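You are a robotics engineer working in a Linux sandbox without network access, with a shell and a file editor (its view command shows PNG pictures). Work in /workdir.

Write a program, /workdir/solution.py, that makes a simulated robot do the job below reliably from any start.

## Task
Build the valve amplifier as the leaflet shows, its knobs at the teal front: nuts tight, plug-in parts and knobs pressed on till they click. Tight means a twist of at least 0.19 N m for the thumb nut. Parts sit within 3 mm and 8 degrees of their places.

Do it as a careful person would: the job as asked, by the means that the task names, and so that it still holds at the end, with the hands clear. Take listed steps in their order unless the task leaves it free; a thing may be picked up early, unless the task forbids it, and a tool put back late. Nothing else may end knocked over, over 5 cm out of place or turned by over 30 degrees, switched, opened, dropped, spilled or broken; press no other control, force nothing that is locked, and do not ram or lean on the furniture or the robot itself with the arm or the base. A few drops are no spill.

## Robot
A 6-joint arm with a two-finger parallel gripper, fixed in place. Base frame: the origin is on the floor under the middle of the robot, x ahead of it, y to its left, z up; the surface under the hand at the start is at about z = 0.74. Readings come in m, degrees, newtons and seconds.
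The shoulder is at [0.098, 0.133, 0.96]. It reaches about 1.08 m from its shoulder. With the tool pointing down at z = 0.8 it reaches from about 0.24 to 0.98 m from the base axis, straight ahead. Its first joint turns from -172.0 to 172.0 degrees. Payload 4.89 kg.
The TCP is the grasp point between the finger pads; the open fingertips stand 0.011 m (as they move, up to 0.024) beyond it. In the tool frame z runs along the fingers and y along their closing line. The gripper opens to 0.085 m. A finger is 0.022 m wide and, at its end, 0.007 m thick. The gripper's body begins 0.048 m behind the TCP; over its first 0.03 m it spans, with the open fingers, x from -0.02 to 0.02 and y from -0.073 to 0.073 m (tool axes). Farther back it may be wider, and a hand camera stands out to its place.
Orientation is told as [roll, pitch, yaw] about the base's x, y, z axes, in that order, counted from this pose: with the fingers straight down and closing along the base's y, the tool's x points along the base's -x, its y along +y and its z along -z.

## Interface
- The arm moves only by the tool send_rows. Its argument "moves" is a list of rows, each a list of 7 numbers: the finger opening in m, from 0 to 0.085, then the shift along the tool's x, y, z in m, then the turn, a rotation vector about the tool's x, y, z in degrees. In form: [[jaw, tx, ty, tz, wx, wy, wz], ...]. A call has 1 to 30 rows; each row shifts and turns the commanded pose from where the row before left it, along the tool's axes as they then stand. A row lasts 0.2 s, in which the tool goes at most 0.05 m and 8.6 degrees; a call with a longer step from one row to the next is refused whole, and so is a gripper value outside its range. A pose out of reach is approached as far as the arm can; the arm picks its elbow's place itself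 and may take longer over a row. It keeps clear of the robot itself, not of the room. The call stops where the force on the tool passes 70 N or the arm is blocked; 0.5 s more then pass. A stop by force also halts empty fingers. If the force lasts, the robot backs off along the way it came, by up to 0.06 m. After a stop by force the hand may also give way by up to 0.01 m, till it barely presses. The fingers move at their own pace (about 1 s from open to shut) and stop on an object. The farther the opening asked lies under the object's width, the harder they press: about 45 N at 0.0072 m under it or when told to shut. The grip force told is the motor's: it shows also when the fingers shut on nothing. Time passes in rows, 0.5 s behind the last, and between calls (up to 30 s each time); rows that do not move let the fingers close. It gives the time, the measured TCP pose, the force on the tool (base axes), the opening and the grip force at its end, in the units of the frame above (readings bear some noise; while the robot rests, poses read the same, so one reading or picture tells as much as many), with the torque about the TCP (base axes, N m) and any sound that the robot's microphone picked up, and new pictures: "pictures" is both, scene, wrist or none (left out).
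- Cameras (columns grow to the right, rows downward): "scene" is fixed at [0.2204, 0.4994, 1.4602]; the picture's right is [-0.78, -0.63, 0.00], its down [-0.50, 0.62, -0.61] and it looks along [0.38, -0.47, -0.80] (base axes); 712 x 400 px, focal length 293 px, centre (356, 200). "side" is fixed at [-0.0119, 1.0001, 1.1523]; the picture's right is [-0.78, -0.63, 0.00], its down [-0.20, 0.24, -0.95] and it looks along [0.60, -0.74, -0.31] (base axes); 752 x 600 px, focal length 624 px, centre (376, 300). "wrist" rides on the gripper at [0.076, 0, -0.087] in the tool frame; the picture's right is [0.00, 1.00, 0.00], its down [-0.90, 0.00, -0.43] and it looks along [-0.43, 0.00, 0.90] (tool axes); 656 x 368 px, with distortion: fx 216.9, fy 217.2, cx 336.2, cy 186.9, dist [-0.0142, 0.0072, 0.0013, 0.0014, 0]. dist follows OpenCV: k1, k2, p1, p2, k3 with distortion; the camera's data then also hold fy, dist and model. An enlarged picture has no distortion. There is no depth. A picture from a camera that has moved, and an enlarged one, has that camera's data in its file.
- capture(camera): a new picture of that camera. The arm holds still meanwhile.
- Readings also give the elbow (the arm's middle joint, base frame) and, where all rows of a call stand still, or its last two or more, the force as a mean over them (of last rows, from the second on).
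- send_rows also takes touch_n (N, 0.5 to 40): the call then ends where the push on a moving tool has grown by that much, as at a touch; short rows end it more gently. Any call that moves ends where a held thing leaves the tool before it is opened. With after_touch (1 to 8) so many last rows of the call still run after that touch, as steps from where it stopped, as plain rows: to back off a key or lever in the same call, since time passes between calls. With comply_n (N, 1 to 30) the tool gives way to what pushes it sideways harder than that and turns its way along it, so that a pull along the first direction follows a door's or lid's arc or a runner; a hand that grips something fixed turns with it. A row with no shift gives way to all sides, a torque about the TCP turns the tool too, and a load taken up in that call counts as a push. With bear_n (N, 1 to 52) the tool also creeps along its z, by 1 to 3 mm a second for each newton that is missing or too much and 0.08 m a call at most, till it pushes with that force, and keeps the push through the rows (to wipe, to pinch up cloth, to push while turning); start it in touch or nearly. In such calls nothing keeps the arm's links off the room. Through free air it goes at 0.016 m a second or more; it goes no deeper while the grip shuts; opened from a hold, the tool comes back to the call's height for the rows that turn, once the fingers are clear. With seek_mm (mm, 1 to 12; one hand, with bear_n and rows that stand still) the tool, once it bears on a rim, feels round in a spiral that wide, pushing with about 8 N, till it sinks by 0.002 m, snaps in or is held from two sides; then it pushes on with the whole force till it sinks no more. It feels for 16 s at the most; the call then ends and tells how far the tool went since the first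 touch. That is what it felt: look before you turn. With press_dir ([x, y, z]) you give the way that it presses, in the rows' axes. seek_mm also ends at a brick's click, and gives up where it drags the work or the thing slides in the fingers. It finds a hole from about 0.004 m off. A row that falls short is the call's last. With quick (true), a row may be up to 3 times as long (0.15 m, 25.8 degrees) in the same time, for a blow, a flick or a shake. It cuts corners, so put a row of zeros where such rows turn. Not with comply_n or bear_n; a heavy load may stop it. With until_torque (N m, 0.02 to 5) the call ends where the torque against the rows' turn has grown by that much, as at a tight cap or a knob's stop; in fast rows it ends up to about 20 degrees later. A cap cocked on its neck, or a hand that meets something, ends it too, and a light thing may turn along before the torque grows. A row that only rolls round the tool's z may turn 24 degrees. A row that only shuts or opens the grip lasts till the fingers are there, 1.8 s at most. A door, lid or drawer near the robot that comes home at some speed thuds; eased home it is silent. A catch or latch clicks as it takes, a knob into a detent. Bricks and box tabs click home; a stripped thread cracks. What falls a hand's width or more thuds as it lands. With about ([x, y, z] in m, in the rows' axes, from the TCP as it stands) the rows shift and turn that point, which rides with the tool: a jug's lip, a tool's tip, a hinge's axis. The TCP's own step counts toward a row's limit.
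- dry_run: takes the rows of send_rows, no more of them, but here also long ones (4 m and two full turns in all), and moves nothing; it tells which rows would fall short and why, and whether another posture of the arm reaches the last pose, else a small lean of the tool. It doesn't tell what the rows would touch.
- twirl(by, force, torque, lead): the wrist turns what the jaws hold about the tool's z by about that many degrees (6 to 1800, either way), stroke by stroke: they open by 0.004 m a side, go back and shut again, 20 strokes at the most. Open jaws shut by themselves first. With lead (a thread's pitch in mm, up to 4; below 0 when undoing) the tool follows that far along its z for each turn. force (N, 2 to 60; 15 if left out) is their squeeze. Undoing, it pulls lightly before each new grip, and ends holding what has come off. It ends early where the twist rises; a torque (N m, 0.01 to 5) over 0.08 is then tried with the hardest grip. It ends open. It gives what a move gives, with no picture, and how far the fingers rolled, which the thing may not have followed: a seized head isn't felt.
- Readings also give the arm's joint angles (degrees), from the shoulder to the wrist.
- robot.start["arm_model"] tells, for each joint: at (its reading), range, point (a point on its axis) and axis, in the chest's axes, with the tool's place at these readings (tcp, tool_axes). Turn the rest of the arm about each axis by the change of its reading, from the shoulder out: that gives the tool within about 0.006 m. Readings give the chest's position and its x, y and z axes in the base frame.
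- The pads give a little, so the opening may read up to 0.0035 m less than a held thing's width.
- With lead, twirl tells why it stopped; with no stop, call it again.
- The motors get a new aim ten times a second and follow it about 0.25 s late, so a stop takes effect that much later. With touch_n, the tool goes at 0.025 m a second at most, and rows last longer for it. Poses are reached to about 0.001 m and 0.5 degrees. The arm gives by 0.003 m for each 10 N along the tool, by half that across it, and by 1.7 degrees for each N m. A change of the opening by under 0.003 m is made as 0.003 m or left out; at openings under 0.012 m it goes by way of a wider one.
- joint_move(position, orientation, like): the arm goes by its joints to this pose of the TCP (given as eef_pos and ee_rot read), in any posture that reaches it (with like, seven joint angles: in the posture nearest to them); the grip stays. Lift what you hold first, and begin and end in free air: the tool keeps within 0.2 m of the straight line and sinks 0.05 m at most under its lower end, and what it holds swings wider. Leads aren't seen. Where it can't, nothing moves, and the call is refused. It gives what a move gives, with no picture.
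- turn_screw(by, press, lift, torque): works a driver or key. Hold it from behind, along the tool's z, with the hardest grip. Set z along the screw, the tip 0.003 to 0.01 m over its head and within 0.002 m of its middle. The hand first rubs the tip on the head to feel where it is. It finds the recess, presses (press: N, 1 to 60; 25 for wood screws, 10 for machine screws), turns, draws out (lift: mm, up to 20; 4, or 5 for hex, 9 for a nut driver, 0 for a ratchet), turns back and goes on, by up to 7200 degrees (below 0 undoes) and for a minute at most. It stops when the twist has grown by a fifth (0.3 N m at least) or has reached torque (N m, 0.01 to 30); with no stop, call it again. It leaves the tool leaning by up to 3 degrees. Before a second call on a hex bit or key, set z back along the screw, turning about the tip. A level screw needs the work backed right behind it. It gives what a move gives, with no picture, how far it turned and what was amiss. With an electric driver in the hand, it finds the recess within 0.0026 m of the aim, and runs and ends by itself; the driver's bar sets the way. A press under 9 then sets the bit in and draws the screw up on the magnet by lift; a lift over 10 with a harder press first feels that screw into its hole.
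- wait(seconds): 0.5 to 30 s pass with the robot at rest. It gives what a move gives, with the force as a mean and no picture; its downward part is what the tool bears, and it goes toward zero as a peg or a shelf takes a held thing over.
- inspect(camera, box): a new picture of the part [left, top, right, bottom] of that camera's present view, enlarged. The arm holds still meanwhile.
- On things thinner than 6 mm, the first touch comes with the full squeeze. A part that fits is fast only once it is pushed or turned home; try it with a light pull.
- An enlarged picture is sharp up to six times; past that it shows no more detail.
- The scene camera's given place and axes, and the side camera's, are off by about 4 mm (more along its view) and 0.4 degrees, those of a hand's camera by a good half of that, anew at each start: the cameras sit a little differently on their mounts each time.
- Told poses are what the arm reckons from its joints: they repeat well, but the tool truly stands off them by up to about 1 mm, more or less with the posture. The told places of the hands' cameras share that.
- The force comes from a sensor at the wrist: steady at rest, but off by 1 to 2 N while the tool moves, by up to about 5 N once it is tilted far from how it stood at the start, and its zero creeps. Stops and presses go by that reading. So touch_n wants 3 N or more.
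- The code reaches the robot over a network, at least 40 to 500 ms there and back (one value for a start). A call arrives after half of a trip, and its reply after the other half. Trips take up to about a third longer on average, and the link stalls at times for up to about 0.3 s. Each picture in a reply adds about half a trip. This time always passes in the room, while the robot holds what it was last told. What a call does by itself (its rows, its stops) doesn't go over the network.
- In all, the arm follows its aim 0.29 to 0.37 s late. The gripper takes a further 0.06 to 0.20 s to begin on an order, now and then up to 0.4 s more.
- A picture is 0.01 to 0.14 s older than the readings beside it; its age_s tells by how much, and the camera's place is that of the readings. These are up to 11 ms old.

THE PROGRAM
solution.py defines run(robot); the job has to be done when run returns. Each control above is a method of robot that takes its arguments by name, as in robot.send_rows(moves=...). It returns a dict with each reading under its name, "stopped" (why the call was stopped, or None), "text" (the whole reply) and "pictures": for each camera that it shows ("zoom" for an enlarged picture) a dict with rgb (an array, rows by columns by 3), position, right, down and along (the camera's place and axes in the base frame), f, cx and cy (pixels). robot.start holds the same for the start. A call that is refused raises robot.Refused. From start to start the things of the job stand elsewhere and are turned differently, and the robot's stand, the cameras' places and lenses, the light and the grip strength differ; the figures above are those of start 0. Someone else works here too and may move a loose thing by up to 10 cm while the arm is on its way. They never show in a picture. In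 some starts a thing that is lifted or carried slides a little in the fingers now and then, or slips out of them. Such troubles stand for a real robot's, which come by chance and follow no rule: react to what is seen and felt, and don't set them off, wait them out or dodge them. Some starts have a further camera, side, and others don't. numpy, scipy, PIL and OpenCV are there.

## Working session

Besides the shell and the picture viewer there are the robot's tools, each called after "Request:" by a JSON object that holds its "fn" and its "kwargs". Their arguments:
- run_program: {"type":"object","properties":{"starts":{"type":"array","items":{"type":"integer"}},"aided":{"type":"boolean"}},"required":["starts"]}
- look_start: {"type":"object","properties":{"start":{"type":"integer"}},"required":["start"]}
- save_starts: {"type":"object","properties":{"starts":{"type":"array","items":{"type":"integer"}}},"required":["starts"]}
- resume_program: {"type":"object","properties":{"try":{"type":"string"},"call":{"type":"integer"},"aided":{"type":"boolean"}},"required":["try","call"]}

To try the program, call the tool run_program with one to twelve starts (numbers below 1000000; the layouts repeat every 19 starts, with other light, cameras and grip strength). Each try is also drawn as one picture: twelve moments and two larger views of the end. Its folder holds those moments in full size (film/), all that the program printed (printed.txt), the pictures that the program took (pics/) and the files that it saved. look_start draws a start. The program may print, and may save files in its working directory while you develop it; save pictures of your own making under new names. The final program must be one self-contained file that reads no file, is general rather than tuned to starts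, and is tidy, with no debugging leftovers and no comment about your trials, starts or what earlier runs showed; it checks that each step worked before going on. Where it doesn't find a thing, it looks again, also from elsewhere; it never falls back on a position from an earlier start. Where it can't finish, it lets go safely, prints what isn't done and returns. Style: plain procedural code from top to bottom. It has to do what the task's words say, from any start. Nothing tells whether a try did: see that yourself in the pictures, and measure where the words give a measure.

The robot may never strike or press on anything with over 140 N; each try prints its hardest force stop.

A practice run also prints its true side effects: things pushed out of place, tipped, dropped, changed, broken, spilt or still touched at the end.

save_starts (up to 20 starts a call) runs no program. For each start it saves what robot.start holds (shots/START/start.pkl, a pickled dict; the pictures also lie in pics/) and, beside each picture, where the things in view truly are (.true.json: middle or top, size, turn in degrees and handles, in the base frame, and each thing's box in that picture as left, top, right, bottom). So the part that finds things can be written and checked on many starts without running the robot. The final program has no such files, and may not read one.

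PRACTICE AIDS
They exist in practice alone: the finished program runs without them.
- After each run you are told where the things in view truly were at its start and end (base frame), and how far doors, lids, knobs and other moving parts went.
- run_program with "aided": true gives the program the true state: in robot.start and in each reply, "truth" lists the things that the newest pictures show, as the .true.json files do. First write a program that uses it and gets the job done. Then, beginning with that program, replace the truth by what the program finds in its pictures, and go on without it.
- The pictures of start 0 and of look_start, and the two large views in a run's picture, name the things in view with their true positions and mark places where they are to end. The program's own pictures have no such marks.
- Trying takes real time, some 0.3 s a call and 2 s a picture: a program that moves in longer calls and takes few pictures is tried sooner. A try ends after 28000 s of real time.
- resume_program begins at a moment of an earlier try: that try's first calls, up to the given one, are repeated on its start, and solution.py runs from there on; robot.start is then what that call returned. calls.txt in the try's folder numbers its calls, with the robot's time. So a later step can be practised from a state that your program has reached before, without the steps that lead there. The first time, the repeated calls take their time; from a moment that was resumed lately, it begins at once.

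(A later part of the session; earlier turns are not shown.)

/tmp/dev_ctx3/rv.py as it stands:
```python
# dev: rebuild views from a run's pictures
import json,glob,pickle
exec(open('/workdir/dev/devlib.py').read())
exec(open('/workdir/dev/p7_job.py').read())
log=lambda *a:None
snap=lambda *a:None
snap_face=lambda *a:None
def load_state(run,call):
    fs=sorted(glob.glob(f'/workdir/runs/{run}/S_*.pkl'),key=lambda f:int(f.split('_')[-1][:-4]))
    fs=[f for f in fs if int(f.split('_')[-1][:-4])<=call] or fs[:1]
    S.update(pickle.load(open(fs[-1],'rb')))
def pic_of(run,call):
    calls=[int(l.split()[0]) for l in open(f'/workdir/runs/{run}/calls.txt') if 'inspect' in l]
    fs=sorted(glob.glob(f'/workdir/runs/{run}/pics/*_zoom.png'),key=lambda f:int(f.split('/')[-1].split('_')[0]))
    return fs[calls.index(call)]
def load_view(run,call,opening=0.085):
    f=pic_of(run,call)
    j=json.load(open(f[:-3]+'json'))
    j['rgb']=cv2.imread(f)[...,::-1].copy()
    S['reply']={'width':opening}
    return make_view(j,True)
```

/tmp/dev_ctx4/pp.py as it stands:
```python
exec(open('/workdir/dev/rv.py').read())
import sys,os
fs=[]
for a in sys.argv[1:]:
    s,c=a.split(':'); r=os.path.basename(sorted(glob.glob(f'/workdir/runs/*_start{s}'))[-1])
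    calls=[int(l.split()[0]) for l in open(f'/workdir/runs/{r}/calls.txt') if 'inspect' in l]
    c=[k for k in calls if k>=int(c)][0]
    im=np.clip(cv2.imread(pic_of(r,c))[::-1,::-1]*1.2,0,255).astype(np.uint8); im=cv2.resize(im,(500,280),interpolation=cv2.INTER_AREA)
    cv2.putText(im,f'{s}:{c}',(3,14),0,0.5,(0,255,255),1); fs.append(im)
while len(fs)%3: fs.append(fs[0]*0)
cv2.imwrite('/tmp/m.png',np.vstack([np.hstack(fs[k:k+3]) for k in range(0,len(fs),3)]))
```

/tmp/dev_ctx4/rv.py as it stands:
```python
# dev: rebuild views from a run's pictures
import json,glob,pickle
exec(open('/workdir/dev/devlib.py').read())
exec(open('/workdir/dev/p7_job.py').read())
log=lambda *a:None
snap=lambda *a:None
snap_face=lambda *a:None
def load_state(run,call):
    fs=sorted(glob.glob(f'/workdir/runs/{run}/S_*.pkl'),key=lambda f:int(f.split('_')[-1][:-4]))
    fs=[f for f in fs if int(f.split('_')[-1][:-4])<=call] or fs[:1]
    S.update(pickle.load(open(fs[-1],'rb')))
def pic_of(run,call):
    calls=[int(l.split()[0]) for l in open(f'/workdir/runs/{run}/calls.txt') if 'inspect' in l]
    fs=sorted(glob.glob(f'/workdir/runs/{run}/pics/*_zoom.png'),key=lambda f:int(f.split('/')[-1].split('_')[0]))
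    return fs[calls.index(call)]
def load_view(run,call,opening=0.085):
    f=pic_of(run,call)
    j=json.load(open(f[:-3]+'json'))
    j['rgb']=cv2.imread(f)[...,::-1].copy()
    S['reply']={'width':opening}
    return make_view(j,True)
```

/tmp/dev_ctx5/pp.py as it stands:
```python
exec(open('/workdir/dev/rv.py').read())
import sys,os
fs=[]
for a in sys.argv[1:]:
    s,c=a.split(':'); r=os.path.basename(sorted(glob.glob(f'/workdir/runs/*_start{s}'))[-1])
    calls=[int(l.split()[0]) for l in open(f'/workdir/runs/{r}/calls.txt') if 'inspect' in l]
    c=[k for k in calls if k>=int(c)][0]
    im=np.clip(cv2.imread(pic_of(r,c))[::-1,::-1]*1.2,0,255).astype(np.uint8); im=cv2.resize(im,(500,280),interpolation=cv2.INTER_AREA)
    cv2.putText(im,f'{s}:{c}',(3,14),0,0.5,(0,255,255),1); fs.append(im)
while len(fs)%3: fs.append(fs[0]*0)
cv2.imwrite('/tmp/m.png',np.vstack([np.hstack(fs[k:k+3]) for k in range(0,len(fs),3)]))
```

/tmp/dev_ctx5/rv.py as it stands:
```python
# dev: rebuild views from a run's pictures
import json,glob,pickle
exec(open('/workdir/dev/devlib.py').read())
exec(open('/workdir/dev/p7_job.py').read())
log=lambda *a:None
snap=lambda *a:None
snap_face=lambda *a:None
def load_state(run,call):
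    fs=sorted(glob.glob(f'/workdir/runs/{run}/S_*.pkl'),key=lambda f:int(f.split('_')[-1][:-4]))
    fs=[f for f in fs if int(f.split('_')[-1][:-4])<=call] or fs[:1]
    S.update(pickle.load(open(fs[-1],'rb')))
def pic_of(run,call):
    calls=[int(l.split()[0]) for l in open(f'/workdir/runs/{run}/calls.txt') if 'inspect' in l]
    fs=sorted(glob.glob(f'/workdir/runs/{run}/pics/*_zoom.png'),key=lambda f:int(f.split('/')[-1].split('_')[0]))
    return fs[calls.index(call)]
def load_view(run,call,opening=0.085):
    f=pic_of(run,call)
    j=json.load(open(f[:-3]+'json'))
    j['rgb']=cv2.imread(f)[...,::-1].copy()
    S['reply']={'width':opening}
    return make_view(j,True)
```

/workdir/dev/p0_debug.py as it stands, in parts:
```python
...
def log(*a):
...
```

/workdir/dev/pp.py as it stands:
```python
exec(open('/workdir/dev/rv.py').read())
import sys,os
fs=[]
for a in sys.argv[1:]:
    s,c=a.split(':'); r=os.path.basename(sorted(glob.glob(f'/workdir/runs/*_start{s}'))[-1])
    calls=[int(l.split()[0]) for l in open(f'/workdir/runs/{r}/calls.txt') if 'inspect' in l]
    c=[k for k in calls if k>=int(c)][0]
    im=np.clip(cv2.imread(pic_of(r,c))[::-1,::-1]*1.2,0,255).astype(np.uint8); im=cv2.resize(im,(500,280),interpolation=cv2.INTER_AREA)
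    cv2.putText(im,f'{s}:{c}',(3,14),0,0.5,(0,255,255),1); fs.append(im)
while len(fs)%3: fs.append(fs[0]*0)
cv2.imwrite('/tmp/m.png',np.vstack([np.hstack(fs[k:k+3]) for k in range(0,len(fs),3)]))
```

View /tmp/m.png

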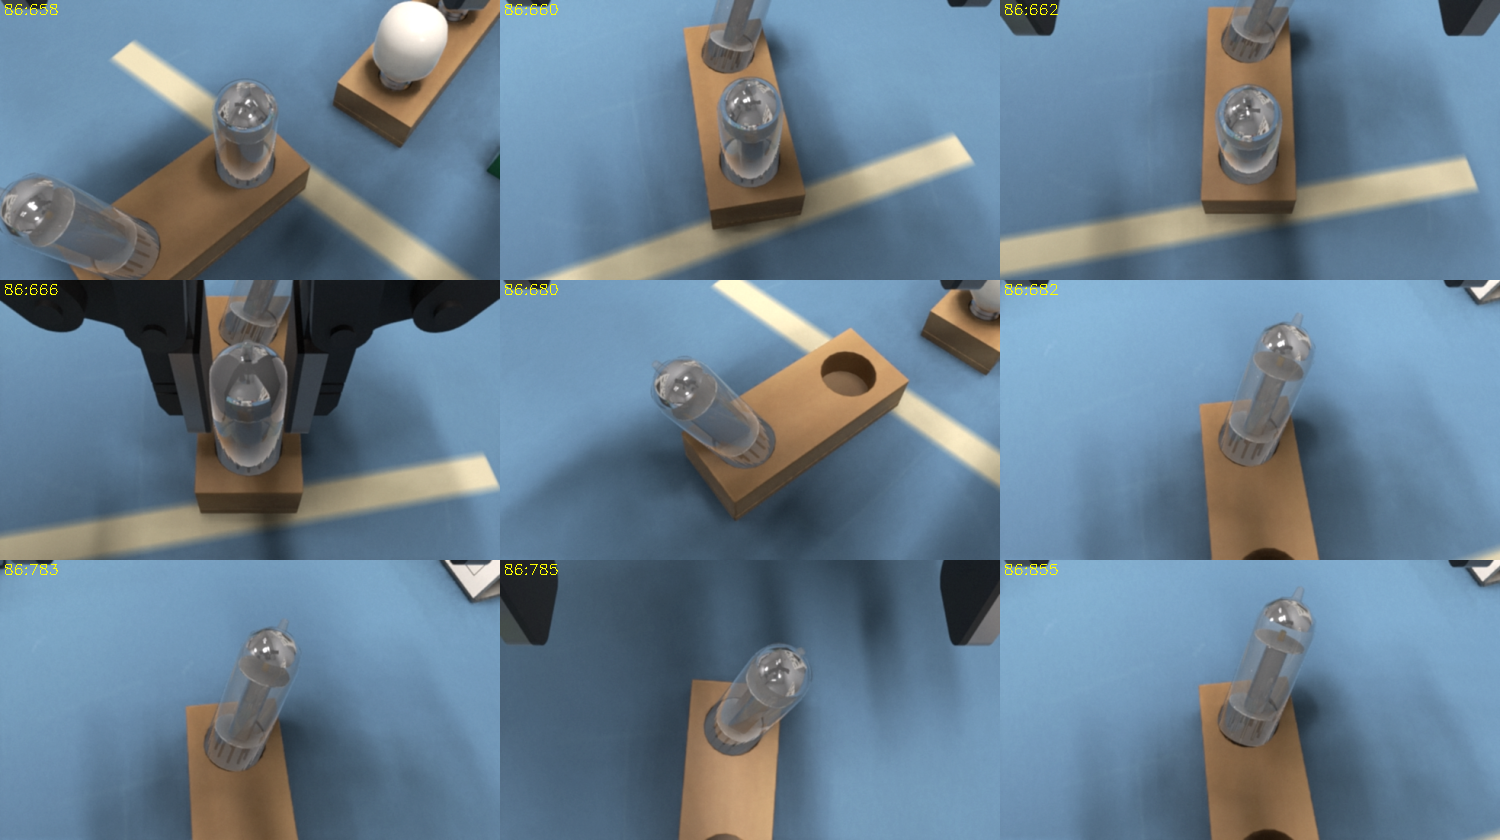

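```bash
cd /workdir; awk '/INJECTED valve/{p=1} p' runs/032_start85/log.txt | grep -v "in holder\|holder 1\|trouble" | cut -c1-190 | head -44; python3 - <<'E'
import re
for s in (85,77):
    L=open(f'/workdir/runs/032_start{s}/log.txt').read().splitlines()
    print(s,[l.split()[1] for l in L if 'confirm valve' in l])
E
```

```text
  1683 c551 INJECTED valve <2.6 20.4 140.0|0.0 0.0 76.6>
  1683 c552    ! send_rows {'stopped': 'the held thing left the tool'}
  1699 c562 on assembly [[0.90 <1.2 -0.3 12.6|0.2 -0.5 0.0>] [0.89 <0.0 0.1 0.2|0.7 -0.6 0.1>] [0.85 <0.7 -0.4 20.2|0.2 -1.1 0.0>]]
  1699 c562 askew [[0.67 <620.2 412.6 789.1|-13.6 26.3 -141.9>] [0.79 <788.0 361.4 748.6|15.1 -3.2 -77.0>]]
  1699 c562 found valve 0.90 <620.9 407.6 778.7|-0.2 -0.5 -76.6>
  1699 c562   truth [-152.20 53.74 61.69] {'centre': [0.773, 0.354, 0.751], 'size': [0.022, 0.022, 0.068], 'yaw': -61.0, 'tilt': 90, 'foot_top_z': [0.736, 0.766]}
  1711 c566 confirm valve 0.27 0.47 [0.54 -5.81 -0.40] [-0.0004 0.0012 1.00]
  1766 c601 on assembly [[0.89 <0.4 -0.0 1.3|0.3 0.6 0.0>] [0.64 <0.0 -0.7 10.7|-0.1 -1.0 -0.1>] [0.59 <0.8 -0.4 26.6|0.5 -0.9 0.0>]]
  1766 c601 askew [[0.78 <757.2 347.1 750.1|-3.4 17.6 56.5>] [0.83 <922.2 -28.8 752.1|61.5 24.0 -56.7>]]
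  1766 c601 found valve 0.89 <621.0 408.4 767.4|0.6 0.3 -76.6>
  1766 c601   truth [-152.07 53.88 50.39] {'centre': [0.773, 0.354, 0.751], 'size': [0.022, 0.022, 0.068], 'yaw': -61.0, 'tilt': 90, 'foot_top_z': [0.736, 0.766]}
  1780 c605 confirm valve 0.30 0.50 [-1.58 0.45 0.74] [-0.0077 -0.0045 1.00]
  1839 c642 on assembly [[0.84 <-0.4 1.3 27.6|1.8 -0.2 0.8>] [0.75 <-0.1 -0.4 0.5|0.0 0.2 -0.2>] [0.73 <-0.6 0.9 20.2|1.0 0.1 -0.8>]]
  1839 c642 askew [[0.60 <771.8 362.8 751.2|35.8 77.6 -66.6>] [0.74 <1074.1 -92.8 770.7|-99.4 -51.6 -53.0>]]
  1839 c642 found valve 0.84 <622.1 409.5 793.8|1.4 -1.4 -75.8>
  1839 c642   truth [-151.93 55.26 76.74] {'centre': [0.773, 0.354, 0.751], 'size': [0.022, 0.022, 0.068], 'yaw': -61.0, 'tilt': 90, 'foot_top_z': [0.736, 0.766]}
  1853 c646 confirm valve 0.31 0.28 [-0.29 -5.87 0.70] [-0.0148 0.0099 1.00]
  1910 c681 on assembly [[0.69 <0.3 0.1 1.3|0.6 0.6 0.1>] [0.65 <-0.1 -0.6 11.8|0.3 -0.7 0.3>] [0.53 <1.7 0.2 38.3|-0.7 -2.1 0.0>]]
  1910 c681 askew [[0.72 <918.1 -95.7 765.3|-100.3 15.8 7.7>] [0.91 <944.5 -108.6 747.7|21.0 -37.1 -74.6>]]
  1910 c681 found valve 0.91 <944.5 -108.6 747.7|21.0 -37.1 -74.6>
  1910 c681   truth [124.20 -275.16 -5.09] {'centre': [0.799, 0.17, 0.779], 'size': [0.022, 0.022, 0.068], 'yaw': -89.0, 'tilt': 0, 'foot_top_z': [0.745, 0.813]}
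  1910 c681 plan valve True <0.0 0.0 64.2|166.3 68.9 0.0> <620.9 408.8 766.1|-0.0 0.0 178.4>
  1919 c683 confirm valve 0.74 1 [0.21 0.14 0.0000] [-0.0000 0.0000 1.00]
  1926 c686 shut valve 21.20 22.00 35.60 [0.80 0.40 -0.60]
  1926 c687 held 0.46 [-0.79 0.19 -1.91] [-0.70 -2.11 -0.0060]
  1932 c690 deck 0.90 <-0.2 -0.0 -0.0|-0.0 -0.0 -0.1>
  1934 c692 grip valve 0.62 0.44 [0.99 -0.18 -1.17] [0.17 2.94 0.0105]
  1941 c694 lower 12.25 [-0.70 -0.20 -0.70] True
  1943 c695 press 10 {} <0.3 0.3 4.1|-0.1 -0.2 0.1> [-2.90 -0.90 11.60] False None
  1943 c696    ! send_rows {'heard': 'snap'}
  1944 c696 press 36 {} <-1.1 -1.5 -0.2|-0.6 0.2 0.1> [-6.40 -1.20 31.10] True None
  1949 c699 DONE valve
  1959 c703 askew 0.35 0.40 <917.2 -147.6 758.8|49.9 56.6 147.3>
  1959 c703 confirm valve 0.35 0.92 [5.52 -4.89 -0.51] [-0.60 0.22 0.77]
  2015 c738 on assembly [[0.99 <0.5 1.7 28.6|2.3 -0.6 -0.0>] [0.95 <3.1 10.2 36.8|2.3 0.7 76.9>] [0.94 <-0.2 -0.4 12.0|-0.6 0.2 -0.1>]]
  2015 c738 askew [[0.90 <758.2 346.6 745.5|-12.3 13.4 4.2>] [0.71 <918.5 -96.0 764.9|-64.2 93.6 71.6>]]
  2015 c738 found valve 0.99 <634.1 360.2 794.7|1.5 -2.0 -76.7>
  2015 c738   truth [12.76 -49.82 26.66] {'centre': [0.62, 0.41, 0.802], 'size': [0.022, 0.022, 0.068], 'yaw': -1.0, 'tilt': 0, 'foot_top_z': [0.768, 0.837]}
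  2029 c742 confirm valve 0.33 0.23 [-1.03 -6.33 1.08] [-0.06 0.0096 1.00]
  2087 c779 on assembly [[0.88 <0.2 -0.8 18.1|-0.3 -0.2 0.1>] [0.88 <0.3 -0.2 9.1|0.5 -0.5 0.2>] [0.88 <0.0 -0.4 0.9|0.0 -0.6 0.0>]]
  2087 c779 askew [[0.57 <771.2 363.6 752.2|-23.7 109.4 -113.7>] [0.45 <814.4 160.1 754.9|-20.7 -34.0 10.7>]]
  2087 c779 found valve 0.88 <631.7 359.9 784.2|-0.4 0.1 -76.6>
  2087 c779   truth [11.91 -50.02 16.24] {'centre': [0.62, 0.41, 0.802], 'size': [0.022, 0.022, 0.068], 'yaw': -1.0, 'tilt': 0, 'foot_top_z': [0.768, 0.837]}
  2103 c783 confirm valve 0.30 0.49 [-5.95 3.47 -0.18] [0.0060 0.0008 1.00]
85 ['c546', 'c566', 'c605', 'c646', 'c683', 'c703', 'c742', 'c783', 'c822', 'c861', 'c902', 'c941', 'c980', 'c1021', 'c1060', 'c1099', 'c1140']
77 ['c833', 'c849', 'c890', 'c927', 'c964', 'c966', 'c994', 'c1035', 'c1072', 'c1166', 'c1203', 'c1205', 'c1240', 'c1242', 'c1306', 'c1376']
```

```bash
cd /workdir; python3 dev/pp.py 85:554 85:556 85:558 85:560 85:562 85:703 77:849 77:964 77:1205 77:1242 89:900 93:1100; grep -n "confirm valve" runs/032_start89/log.txt runs/032_start93/log.txt | cut -c1-130
```

```text
runs/032_start89/log.txt:311:  1839 c629 confirm valve 0.40 1 [-0.41 1.72 -0.0000] [0.0000 -0.0000 1.00]
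runs/032_start89/log.txt:321:  1864 c642 confirm valve 0.73 1 [-0.40 -0.31 -0.0000] [-0.0000 0.0000 1.00]
runs/032_start89/log.txt:323:  1868 c644 confirm valve 0.78 1 [0.16 -0.18 -0.0000] [-0.0000 -0.0000 1.00]
runs/032_start89/log.txt:336:  1898 c660 confirm valve 0.28 0.27 [-0.42 0.18 0.43] [0.0121 -0.03 1.00]
runs/032_start89/log.txt:343:  1959 c695 confirm valve 0.26 0.47 [1.22 5.83 -0.71] [0.0073 -0.0032 1.00]
runs/032_start89/log.txt:351:  2024 c732 confirm valve 0.48 1 [5.81 -0.78 6.16] [0.25 0.13 0.96]
runs/032_start89/log.txt:353:  2029 c734 confirm valve 0.52 1 [-5.61 0.69 0.0000] [0.23 0.16 0.96]
runs/032_start89/log.txt:358:  2056 c747 confirm valve 0.35 1 [-20.47 25.39 4.53] [-0.28 -0.18 0.94]
runs/032_start89/log.txt:365:  2124 c784 confirm valve 0.66 1 [-0.63 -0.20 0.0000] [-0.98 0.21 0.0000]
runs/032_start89/log.txt:367:  2128 c786 confirm valve 0.75 1 [-0.44 -0.0131 -0.0000] [-0.98 0.21 0.0000]
runs/032_start89/log.txt:372:  2156 c799 confirm valve 0.54 1 [1.22 -0.52 0.0000] [-0.0000 0.0000 1.00]
runs/032_start89/log.txt:374:  2161 c801 confirm valve 0.56 1 [-0.34 1.09 0.0000] [0.0000 0.0000 1.00]
runs/032_start89/log.txt:391:  2230 c834 confirm valve 0.19 0.10 [0.05 -0.55 -0.0000] [-0.0000 -0.0000 1.00]
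runs/032_start89/log.txt:398:  2290 c869 confirm valve 0.72 1 [-1.15 1.34 0.0000] [-0.36 0.93 0.0000]
runs/032_start89/log.txt:400:  2300 c872 confirm valve 0.60 1 [-0.38 -0.06 0.0000] [-0.37 0.93 0.0000]
runs/032_start89/log.txt:405:  2332 c886 confirm valve 0.58 1 [0.18 -0.41 0.0000] [-0.0000 -0.0000 1.00]
runs/032_start89/log.txt:407:  2339 c888 confirm valve 0.50 1 [-0.97 -0.69 -0.0000] [-0.0000 -0.0000 1.00]
runs/032_start89/log.txt:417:  2378 c908 confirm valve 0.68 1 [-1.51 0.23 0.0000] [-0.73 0.68 -0.0000]
runs/032_start89/log.txt:419:  2383 c910 confirm valve 0.69 1 [-1.01 0.83 0.0000] [-0.74 0.68 -0.0000]
runs/032_start89/log.txt:424:  2410 c923 confirm valve 0.55 1 [-0.17 0.41 -0.0000] [-0.0000 -0.0000 1.00]
runs/032_start89/log.txt:426:  2415 c925 confirm valve 0.66 1 [0.47 -0.68 0.0000] [-0.0000 -0.0000 1.00]
runs/032_start93/log.txt:327:  1825 c672 confirm valve 0.79 1 [-0.03 -0.79 -0.0000] [-0.0000 -0.0000 1.00]
runs/032_start93/log.txt:339:  1856 c690 confirm valve 0.28 1 [0.45 0.12 0.0000] [-0.0000 -0.0000 1.00]
runs/032_start93/log.txt:350:  1879 c703 confirm valve 0.54 0.88 [3.51 -0.49 -0.23] [-0.38 -0.91 0.15]
runs/032_start93/log.txt:352:  1889 c706 confirm valve 0.52 1 [3.25 -1.33 -0.0000] [-0.22 -0.96 0.15]
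runs/032_start93/log.txt:362:  1951 c741 confirm valve 0.27 0.48 [-3.39 2.87 -0.30] [0.0082 0.05 1.00]
runs/032_start93/log.txt:370:  2018 c780 confirm valve 0.47 1 [-1.61 -0.53 0.0051] [-0.24 -0.29 0.93]
runs/032_start93/log.txt:372:  2023 c782 confirm valve 0.70 1 [-5.94 1.11 0.0000] [-0.22 -0.30 0.93]
runs/032_start93/log.txt:376:  2048 c795 confirm valve 0.17 0.46 [-0.11 0.30 -0.0000] [0.0000 0.0000 1.00]
runs/032_start93/log.txt:383:  2113 c834 confirm valve 0.30 0.39 [-0.16 -1.49 -0.14] [0.0104 0.03 1.00]
runs/032_start93/log.txt:391:  2182 c875 confirm valve 0.61 1 [-0.69 -0.25 -0.0000] [-0.08 -1.00 -0.0000]
runs/032_start93/log.txt:393:  2191 c877 confirm valve 0.63 1 [0.73 -1.14 -0.0000] [-0.09 -1.00 -0.0000]
runs/032_start93/log.txt:398:  2228 c892 confirm valve 0.47 1 [0.31 0.65 0.0000] [0.0000 -0.0000 1.00]
runs/032_start93/log.txt:400:  2236 c894 confirm valve 0.52 1 [0.56 0.58 -0.0000] [0.0000 -0.0000 1.00]
runs/032_start93/log.txt:411:  2273 c914 confirm valve 0.64 1 [-0.37 -1.65 0.0000] [0.64 0.77 0.0000]
runs/032_start93/log.txt:413:  2280 c916 confirm valve 0.62 1 [0.68 0.98 -0.0000] [0.63 0.77 0.0000]
runs/032_start93/log.txt:418:  2308 c929 confirm valve 0.46 1 [-0.04 0.58 0.0000] [-0.0000 -0.0000 1.00]
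runs/032_start93/log.txt:420:  2312 c931 confirm valve 0.59 1 [-0.18 1.08 0.0000] [-0.0000 -0.0000 1.00]
```

View /tmp/m.png

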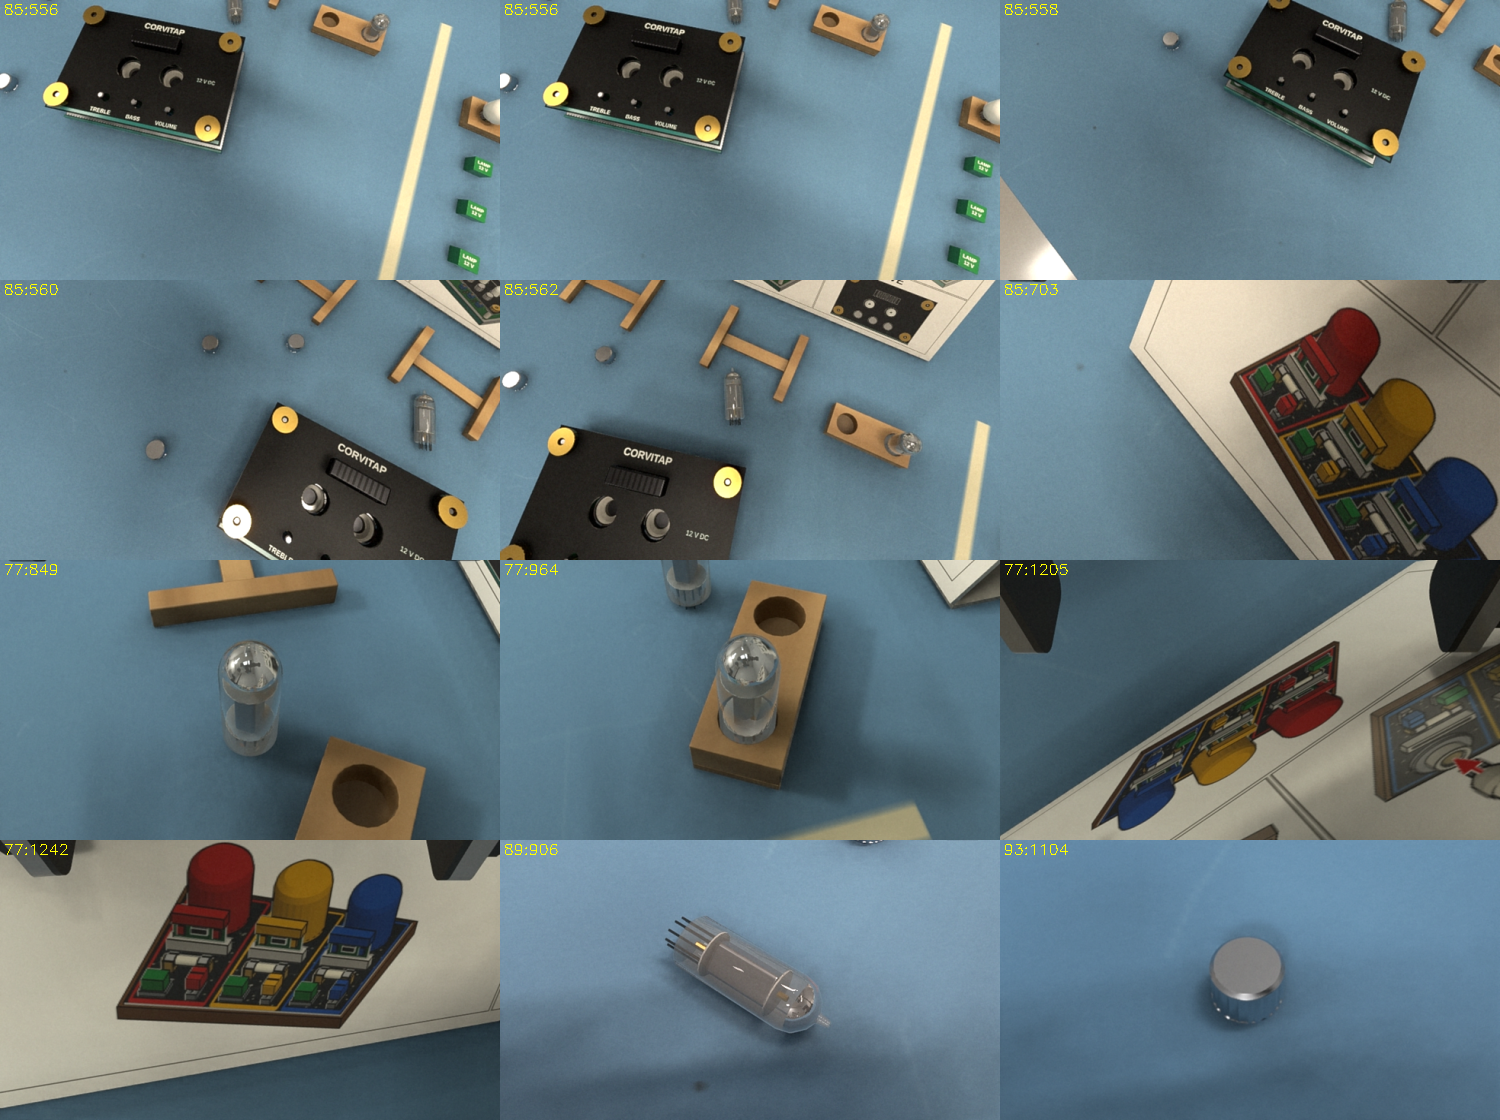

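```bash
cd /workdir; awk '/INJECTED knob/{p=1} p' runs/032_start93/log.txt | cut -c1-170 | head -36; echo; awk '/INJECTED sleeve/{p=1} p' runs/032_start80/log.txt | cut -c1-170 | head -34
```

```text
  2352 c954 INJECTED knob <-36.0 -39.4 97.3|0.0 -0.0 90.8>
  2352 c955    ! send_rows {'stopped': 'the held thing left the tool'}
  2357 c956 trouble the knob slipped out of the fingers
  2369 c965 on assembly [[1.07 <-2.0 7.9 11.2|-90.7 52.5 90.6>] [0.98 <-8.2 15.7 15.3|125.5 128.1 -2.8>] [0.93 <-8.1 15.0 -1.4|0.5 2.7 90.9>]]
  2369 c965 askew [[0.92 <582.6 378.7 825.9|-91.6 122.9 13.6>] [0.92 <578.1 375.7 822.2|-92.7 -44.1 -147.6>] [0.93 <566.9 299.9 809.4|-115.7 -34.2 96.1>]]
  2369 c965 found knob 1.07 <577.8 379.1 814.2|-22.7 88.0 22.7>
  2369 c965   truth [-0.0192 -0.88 2.16] {'centre': [0.585, 0.384, 0.812], 'size': [0.021, 0.021, 0.016], 'yaw': -70.0, 'tilt': 86, 'foot_top_z': [0.798, 0.826]}
  2381 c969 askew 0.59 0.42 <581.2 379.0 807.3|-53.4 29.1 60.4>
  2381 c969 confirm knob 0.59 1 [0.29 0.56 -1.68] [0.87 0.50 0.0135]
  2381 c969 plan knob False <0.0 0.0 28.3|0.0 180.0 0.0> <424.0 391.4 739.9|0.0 0.0 40.0>
  2393 c971 confirm knob 0.83 1 [0.54 1.61 0.0000] [0.0000 0.0000 1.00]
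  2399 c974 shut knob 20.50 21.00 34.40 [0.00 -1.20 2.00]
  2399 c975 held 0.84 [0.09 0.27 -0.15] [-0.02 0.13 0.0011]
  2406 c978 lower 0.06 [-0.20 -1.30 2.40] True
  2417 c984 confirm knob 0.78 1 [-0.34 -0.02 0.0000] [0.0000 -0.0000 1.00]
  2417 c984 plan knob False <0.0 0.0 28.3|109.6 -142.8 -0.0> <440.0 423.4 739.9|0.0 0.0 -20.0>
  2425 c986 confirm knob 0.79 1 [-0.04 -0.39 0.0000] [-0.0000 -0.0000 1.00]
  2431 c989 shut knob 20.80 21.00 33.50 [0.10 -1.30 2.00]
  2431 c990 held 0.86 [0.15 0.28 -0.26] [-0.22 0.12 -0.0025]
  2439 c993 lower -0.20 [-0.30 -1.30 2.00] True
  2450 c999 confirm knob 0.79 1 [-0.29 0.02 -0.0000] [0.0000 -0.0000 1.00]
  2450 c999 plan knob False <0.0 0.0 28.3|127.3 127.3 0.0> <424.0 391.4 739.9|0.0 0.0 140.0>
  2462 c1001 confirm knob 0.86 1 [0.21 -0.12 0.0000] [0.0000 -0.0000 1.00]
  2468 c1004 shut knob 20.80 21.00 33.50 [-0.30 -1.40 1.60]
  2468 c1005 held 0.82 [0.0051 0.23 0.36] [0.06 0.05 -0.0004]
  2478 c1008 lower 0.10 [-0.20 -1.30 1.60] True
  2489 c1014 confirm knob 0.75 1 [-0.33 -0.05 -0.0000] [0.0000 -0.0000 1.00]
  2489 c1014 plan knob False <0.0 0.0 28.3|90.0 155.9 0.0> <440.0 423.4 739.9|0.0 0.0 100.0>
  2496 c1016 confirm knob 0.87 1 [-0.10 -0.0100 0.0000] [-0.0000 -0.0000 1.00]
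  2502 c1019 shut knob 20.80 21.00 34.00 [0.10 -1.10 2.00]
  2502 c1020 held 0.86 [0.52 0.24 -0.55] [-0.45 -0.19 0.0007]
  2509 c1023 lower -0.10 [-0.50 -1.50 1.70] True
  2520 c1029 confirm knob 0.80 1 [-0.60 -0.09 0.0000] [0.0000 -0.0000 1.00]
  2520 c1029 plan knob False <0.0 0.0 28.3|127.3 -127.3 -0.0> <424.0 391.4 739.9|0.0 0.0 -40.0>
  2528 c1031 confirm knob 0.85 1 [0.12 -0.43 0.0000] [-0.0000 -0.0000 1.00]
  2528 c1031 plan knob False <0.0 0.0 28.3|68.9 166.3 0.0> <424.0 391.4 739.9|0.0 0.0 100.0>

   720 c332 INJECTED sleeve <80.4 -46.9 102.6|0.0 0.0 49.0>
   720 c333    ! send_rows {'stopped': 'the held thing left the tool'}
   724 c334 trouble the sleeve slipped out of the fingers
   737 c343 on assembly [[1.18 <6.5 12.9 -0.3|-0.1 -0.3 49.1>] [1.05 <0.2 -1.1 14.4|-1.0 0.0 0.0>] [1.01 <-0.0 -1.0 19.8|-0.2 0.7 0.0>]]
   737 c343 askew [[1.14 <506.5 372.9 766.8|-12.8 12.8 -57.7>] [0.89 <778.9 326.0 759.8|95.0 -53.3 -12.8>]]
   737 c343 found sleeve 1.18 <516.4 375.6 765.1|-0.2 -0.2 0.1>
   737 c343   truth [0.30 -0.37 0.11] {'centre': [0.516, 0.376, 0.782], 'size': [0.015, 0.015, 0.034], 'yaw': 170.0, 'tilt': 0, 'foot_top_z': [0.765, 0.799]}
   750 c347 confirm sleeve 0.71 1 [-0.56 0.26 0.06] [0.0032 -0.0037 1.00]
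   750 c347 plan sleeve False <0.0 0.0 41.5|142.8 -109.6 0.0> <568.9 324.6 740.5|-0.0 -0.0 -100.0>
   758 c349 confirm sleeve 0.98 1 [-0.93 0.74 0.0000] [-0.0000 -0.0000 1.00]
   766 c352 shut sleeve 14.70 15.00 38.60 [-0.80 0.50 -0.20]
   766 c353 held 0.81 [-0.28 0.24 0.39] [-0.26 0.09 0.0035]
   776 c356 lower -0.56 [0.00 0.10 0.00] True
   790 c362 confirm sleeve 0.79 1 [-0.79 0.24 0.0000] [0.0000 -0.0000 1.00]
   790 c362 plan sleeve False <0.0 0.0 41.5|109.6 -142.8 -0.0> <568.9 324.6 740.5|0.0 0.0 -80.0>
   797 c364 confirm sleeve 0.92 1 [0.36 0.20 -0.0000] [-0.0000 -0.0000 1.00]
   804 c367 shut sleeve 14.10 15.00 39.20 [0.20 0.50 0.20]
   804 c368 held 0.77 [-0.40 0.28 0.62] [0.19 -0.15 -0.0009]
   812 c371 lower 0.10 [0.10 0.70 0.60] True
   826 c377 confirm sleeve 0.74 1 [-0.58 0.23 -0.0000] [0.0000 -0.0000 1.00]
   826 c377 plan sleeve False <0.0 0.0 41.5|178.5 -23.5 0.0> <568.9 324.6 740.5|-0.0 -0.0 -160.0>
   831 c379 confirm sleeve 0.98 1 [0.08 -0.10 -0.0000] [-0.0000 -0.0000 1.00]
   838 c382 shut sleeve 14.10 15.00 38.80 [0.10 0.60 -0.20]
   838 c383 held 0.78 [-0.59 0.17 1.06] [0.35 0.13 -0.0016]
   847 c386 lower 0.20 [0.20 0.50 0.30] True
   861 c392 confirm sleeve 0.76 1 [-0.66 0.0165 0.0000] [-0.0000 -0.0000 1.00]
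   861 c392 plan sleeve False <0.0 0.0 41.5|109.6 142.8 0.0> <568.9 324.6 740.5|0.0 0.0 80.0>
   866 c394 confirm sleeve 0.96 1 [0.07 -0.23 -0.0000] [0.0000 -0.0000 1.00]
   873 c397 shut sleeve 14.70 15.00 38.80 [-0.10 1.20 0.30]
   873 c398 held 0.77 [0.0114 0.31 -0.0147] [0.36 -0.24 -0.0051]
   883 c401 lower -0.10 [0.10 1.30 0.20] True
   897 c407 confirm sleeve 0.74 1 [-0.55 0.03 -0.0000] [0.0000 -0.0000 1.00]
   897 c407 plan sleeve False <0.0 0.0 41.5|23.5 -178.5 -0.0> <712.9 324.6 740.5|0.0 0.0 20.0>
   902 c409 confirm sleeve 0.98 1 [-0.23 -0.0166 -0.0000] [0.0000 -0.0000 1.00]
```

```bash
cd /workdir; awk '/INJECTED nut/{n++} n>=1' runs/032_start83/log.txt | grep -v "twirl\|! \|held\|deck\|grip \|lower\|started" | cut -c1-185 | sed -n 1,62p
```

```text
  1086 c478 INJECTED nut <34.4 98.9 104.1|0.0 -0.0 93.8>
  1090 c480 trouble the nut slipped out of the fingers
  1105 c489 on assembly [[0.48 <-0.3 -1.2 10.6|0.4 0.2 0.0>] [0.39 <-0.8 0.0 1.8|0.5 0.3 -0.0>]]
  1105 c489 found nut 1.31 <502.7 224.1 754.2|180.0 -0.0 0.0>
  1105 c489 plan nut True <0.0 0.0 27.6|23.5 -178.5 -0.0> <375.1 367.8 801.6|-0.0 0.0 41.2>
  1109 c491 confirm nut 0.86 1 [1.44 2.59 0.0000] [-0.0000 0.0000 1.00]
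  1116 c494 shut nut 24.80 24.40 43.00 [-0.10 0.00 -1.20]
  1314 c522 nut 0.89 <0.1 -0.1 0.0|-0.2 0.2 -0.0>
  1318 c524 DONE nut
  1318 c524 plan nut True <0.0 0.0 27.6|23.5 -178.5 -0.0> <364.3 206.0 801.6|-0.0 0.0 26.2>
  1322 c526 confirm nut 0.90 1 [1.80 2.60 0.0000] [-0.0000 0.0000 1.00]
  1330 c529 shut nut 24.80 24.40 42.60 [0.10 -0.10 -0.80]
  1332 c531 INJECTED nut <89.4 -0.4 104.6|0.0 -0.0 93.8>
  1339 c533 trouble the nut slipped out of the fingers
  1355 c542 on assembly [[0.37 <0.5 -1.2 10.7|-0.5 -0.1 0.1>] [0.34 <0.9 -0.0 2.1|0.2 -0.2 0.1>]]
  1355 c542 askew [[1.19 <440.5 172.3 737.6|0.9 -5.1 149.7>] [0.64 <295.4 18.2 755.7|-96.3 -9.1 -9.9>] [0.67 <637.8 20.0 759.3|-29.4 122.6 103.0>]]
  1355 c542 found nut 1.19 <440.5 172.3 737.6|0.9 -5.1 149.7>
  1367 c546 confirm nut 0.84 1 [-0.08 -0.10 2.43] [0.0151 0.0200 -1.00]
  1367 c546 plan nut True <0.0 0.0 27.6|109.6 142.8 0.0> <364.3 206.0 801.6|0.0 0.0 116.2>
  1374 c548 confirm nut 0.94 1 [1.47 3.10 -0.0000] [-0.0000 0.0000 1.00]
  1381 c551 shut nut 23.90 24.40 43.20 [0.20 1.20 -1.50]
  1568 c577 nut 0.88 <-0.2 -0.3 0.3|0.4 -0.1 0.0>
  1572 c579 DONE nut
  1582 c583 confirm nut 0.73 1 [0.03 -0.26 -0.0000] [-0.0000 0.0000 -1.00]
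  1582 c583 plan nut False <0.0 0.0 -15.7|0.0 0.0 180.0> <577.8 295.6 754.2|177.3 31.3 0.0>
  1588 c585 confirm nut 0.85 1 [-0.35 0.54 0.0000] [0.0000 0.0000 -1.00]
  1595 c588 shut nut 24.40 24.40 43.30 [-0.30 1.00 -0.50]
  1615 c598 confirm nut 0.69 1 [0.55 0.13 -0.0000] [-0.0000 0.0000 -1.00]
  1615 c598 plan nut False <0.0 16.4 -11.7|42.9 42.9 -82.4> <578.0 288.9 752.8|0.0 127.3 127.3>
  1626 c600 confirm nut 0.94 1 [0.53 -0.06 0.0000] [-0.0000 0.0000 -1.00]
  1634 c603 shut nut 23.90 24.40 42.40 [-1.10 -2.00 -2.30]
  1663 c614 confirm nut 0.76 1 [0.09 1.15 0.0000] [0.0033 1.00 -0.0000]
  1663 c614 plan nut False <0.0 13.2 28.6|107.3 107.3 -33.8> <577.9 295.6 740.6|0.0 0.0 160.0>
  1670 c616 confirm nut 0.68 1 [-0.64 0.06 -0.0000] [0.0157 1.00 0.0000]
  1677 c619 shut nut 23.90 24.40 42.50 [-1.10 0.40 0.00]
  1702 c629 confirm nut 0.68 1 [0.36 0.85 -0.0000] [-0.0000 0.0000 1.00]
  1702 c629 plan nut True <0.0 0.0 27.6|166.3 68.9 0.0> <471.4 360.8 801.6|0.0 0.0 176.0>
  1706 c631 confirm nut 0.88 1 [-0.06 -0.08 -0.0000] [-0.0000 0.0000 1.00]
  1713 c634 shut nut 24.80 24.40 42.80 [0.20 0.80 -0.70]
  1914 c662 nut 0.88 <-0.6 0.0 -0.3|0.4 -0.1 0.0>
  1918 c664 DONE nut
  1918 c664 trouble the nut cannot be gripped where it lies
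  1936 c673 on assembly [[0.29 <-0.3 -0.7 9.7|-0.2 0.1 0.0>] [0.28 <-0.6 0.6 0.9|-0.2 0.0 -0.0>]]
  1936 c673 askew [[1.08 <441.2 172.2 737.1|0.5 -4.4 78.8>] [0.65 <301.4 30.9 757.0|78.8 34.0 -37.8>] [0.72 <719.5 32.0 755.1|74.1 40.2 -46.0>]]
  1936 c673 found nut 1.08 <441.2 172.2 737.1|0.5 -4.4 78.8>
  1948 c677 confirm nut 0.86 1 [-0.49 -0.04 2.99] [0.0135 0.0166 -1.00]
  1948 c677 plan nut False <-8.6 0.0 -22.5|0.0 30.0 0.0> <561.9 135.7 754.2|31.3 -177.3 -0.0>
  1957 c679 confirm nut 0.99 0.07 [0.17 -0.20 0.0000] [0.0135 0.0167 -1.00]
  1964 c682 shut nut 0.00 24.40 33.30 [-1.30 -2.20 3.60]
  1967 c683 trouble the fingers did not close on the nut
  1984 c692 on assembly [[0.29 <-0.7 -0.5 8.9|0.3 -0.1 -0.0>] [0.28 <-0.4 -0.0 0.9|0.3 0.5 0.0>]]
  1984 c692 askew [[0.91 <441.7 173.4 736.7|2.9 3.5 -128.3>] [0.64 <293.2 17.6 756.3|-62.5 82.2 78.0>] [0.68 <686.0 31.7 756.2|58.0 69.5 -81.0>]]
  1984 c692 found nut 0.91 <441.7 173.4 736.7|2.9 3.5 -128.3>
  1996 c696 confirm nut 0.85 1 [-0.45 -0.11 3.60] [0.0065 0.0142 -1.00]
  1996 c696 trouble the nut cannot be gripped where it lies
  2015 c705 on assembly [[0.30 <-0.6 0.6 0.4|-0.1 0.1 -0.0>] [0.28 <-0.5 -0.7 9.4|0.3 -0.2 0.0>]]
  2015 c705 askew [[0.75 <441.9 172.6 737.0|-1.1 -1.9 58.1>] [0.65 <290.5 31.1 756.4|27.1 104.2 -117.8>] [0.68 <693.9 32.5 758.0|7.2 -112.3 131.8>]]
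  2015 c705 found nut 0.94 <438.2 162.6 752.8|-59.1 75.2 59.1>
  2027 c709 askew 0.39 0.43 <445.7 168.9 750.3|-85.8 2.7 78.0>
  2027 c709 confirm nut 0.39 1 [1.97 3.11 -0.0000] [-0.10 -1.00 0.0000]
  2027 c709 trouble the nut is not where it was
  2092 c744 on assembly [[0.30 <-0.6 -0.7 9.5|0.2 -0.2 0.0>] [0.25 <-0.2 0.0 2.0|-0.1 0.3 -0.0>]]
```

```bash
cd /workdir; awk '/INJECTED nut/{n++} n>=1' runs/032_start91/log.txt | grep "INJ\|found\|confirm\|trouble\|DONE\|shut\|plan" | cut -c1-135 | sed -n 1,62p; python3 dev/pp.py 83:544 83:546 83:677 83:679 83:709 90:330 82:900 82:950 82:990
```

```text
  1335 c625 INJECTED nut <91.7 -30.0 103.6|0.0 0.0 86.1>
  1340 c627 trouble the nut slipped out of the fingers
  1354 c636 found nut 1.03 <760.0 91.4 752.3|-32.3 85.7 32.3>
  1354 c636 plan nut True <0.0 0.0 27.6|23.5 178.5 0.0> <531.1 360.1 801.1|-0.0 0.0 48.9>
  1359 c638 confirm nut 0.85 1 [0.16 0.32 -0.0000] [-0.0000 -0.0000 1.00]
  1365 c641 shut nut 24.80 24.40 36.80 [-1.20 -2.70 0.50]
  1553 c668 DONE nut
  1553 c668 plan nut True <0.0 0.0 27.6|90.0 -155.9 -0.0> <615.2 527.7 801.1|-0.0 -0.0 -11.0>
  1556 c670 confirm nut 0.93 1 [-0.43 -1.70 -0.0000] [0.0000 -0.0000 1.00]
  1563 c673 shut nut 24.00 24.40 36.50 [-1.30 -2.50 0.10]
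  1565 c675 INJECTED nut <148.7 -28.1 103.6|0.0 0.0 86.0>
  1567 c677 trouble the nut slipped out of the fingers
  1579 c686 found nut 1.46 <550.5 281.0 740.1|-0.0 -0.0 0.0>
  1588 c690 confirm nut 0.66 1 [-0.53 0.29 -0.0000] [-0.0000 -0.0000 1.00]
  1588 c690 plan nut True <0.0 0.0 27.6|68.9 -166.3 -0.0> <615.2 527.7 801.1|-0.0 -0.0 4.0>
  1591 c692 confirm nut 0.94 1 [-0.16 0.12 -0.0000] [-0.0000 -0.0000 1.00]
  1597 c695 shut nut 24.80 24.40 36.50 [-0.40 -1.90 0.70]
  1794 c725 DONE nut
  1803 c729 confirm nut 0.72 1 [-0.45 1.96 0.0000] [-0.60 -0.80 0.0000]
  1803 c729 plan nut False <-17.1 0.0 6.8|127.3 0.0 127.3> <630.7 184.0 752.3|110.4 29.6 -110.4>
  1807 c731 confirm nut 0.76 1 [0.34 0.13 -0.0000] [-0.60 -0.80 0.0000]
  1812 c734 shut nut 24.80 24.40 36.40 [-1.70 -2.30 0.20]
  1817 c737 INJECTED nut <266.8 34.3 1.9|0.0 0.0 86.2>
  1821 c739 trouble the nut slipped out of the fingers
  1833 c748 found nut 0.92 <624.1 180.1 753.7|180.0 0.0 -0.0>
  1844 c752 confirm nut 0.33 1 [-0.40 -2.35 -0.0000] [-0.0000 0.0000 -1.00]
  1844 c752 trouble the nut is not where it was
  1897 c787 found nut 0.81 <618.6 184.9 754.1|8.8 108.1 -126.0>
  1911 c791 confirm nut 0.36 1 [-0.0030 2.43 -0.06] [0.08 -0.98 0.16]
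  1911 c791 trouble the nut is not where it was
  1966 c828 found nut 0.72 <618.9 175.9 752.3|-35.3 84.9 35.3>
  1979 c832 confirm nut 0.67 1 [0.38 1.60 -0.0000] [-0.86 -0.51 -0.0000]
  1979 c832 plan nut False <-15.1 0.0 27.3|166.3 0.0 68.9> <624.8 180.7 740.1|0.0 0.0 -40.0>
  1983 c834 confirm nut 0.89 0.66 [0.15 0.07 0.0000] [-0.86 -0.51 0.0000]
  1989 c837 shut nut 24.00 24.40 36.60 [-5.80 -0.20 1.30]
  2016 c848 confirm nut 0.71 1 [0.26 -0.15 -0.0000] [-0.0000 0.0000 1.00]
  2016 c848 plan nut True <0.0 0.0 27.6|178.5 -23.5 0.0> <626.5 366.6 801.1|-0.0 -0.0 -131.2>
  2020 c850 confirm nut 0.89 1 [0.44 -0.37 -0.0000] [-0.0000 0.0000 1.00]
  2026 c853 shut nut 24.80 24.40 36.80 [-2.00 -2.10 1.20]
  2032 c857 trouble the nut slipped out of the fingers
  2088 c892 found nut 1.26 <656.3 283.3 740.1|0.0 0.0 -0.0>
  2098 c896 confirm nut 0.70 1 [-0.58 0.46 -0.0000] [0.0000 0.0000 -1.00]
  2098 c896 plan nut False <0.0 0.0 -15.7|0.0 0.0 180.0> <624.8 180.6 753.7|177.3 31.3 0.0>
  2103 c898 confirm nut 0.78 1 [-0.03 0.07 0.0000] [0.0000 -0.0000 -1.00]
  2109 c901 shut nut 24.80 24.40 37.10 [-2.30 -1.70 -0.40]
  2127 c911 confirm nut 0.81 1 [-0.14 -0.13 -0.0000] [0.0000 -0.0000 -1.00]
  2127 c911 plan nut False <-15.1 0.0 -13.7|68.9 0.0 166.3> <619.6 185.0 752.3|31.3 86.0 -31.3>
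  2131 c913 confirm nut 0.68 1 [-0.32 0.08 -0.0000] [-0.0000 -0.0000 -1.00]
  2137 c916 shut nut 22.10 24.40 37.30 [-7.30 -0.80 3.60]
  2143 c920 trouble the nut slipped out of the fingers
  2244 c983 found holder 1.16 <714.4 225.6 740.1|0.0 0.0 107.9>
  2244 c983 found valve 1.32 <722.7 199.9 745.1|0.0 0.0 107.9>
  2244 c983 found valve 1.28 <706.1 251.3 745.1|0.0 0.0 107.9>
  2244 c983 found knob 1.27 <623.8 673.3 740.1|0.0 -0.0 0.0>
  2244 c983 found knob 1.25 <598.6 595.2 740.1|-0.0 -0.0 -0.0>
  2244 c983 found knob 1.20 <571.9 650.1 740.1|-0.0 -0.0 0.0>
  2244 c983 trouble no nut is to be seen
  2297 c1010 found holder 1.18 <714.7 225.0 740.1|0.0 -0.0 107.7>
  2297 c1010 found knob 1.38 <598.8 594.6 740.1|0.0 -0.0 0.0>
  2297 c1010 found knob 1.34 <572.2 651.1 740.1|0.0 -0.0 -0.0>
  2297 c1010 found valve 1.25 <706.5 250.8 745.1|0.0 -0.0 107.7>
  2297 c1010 found valve 1.24 <722.9 199.3 745.1|0.0 -0.0 107.7>
```

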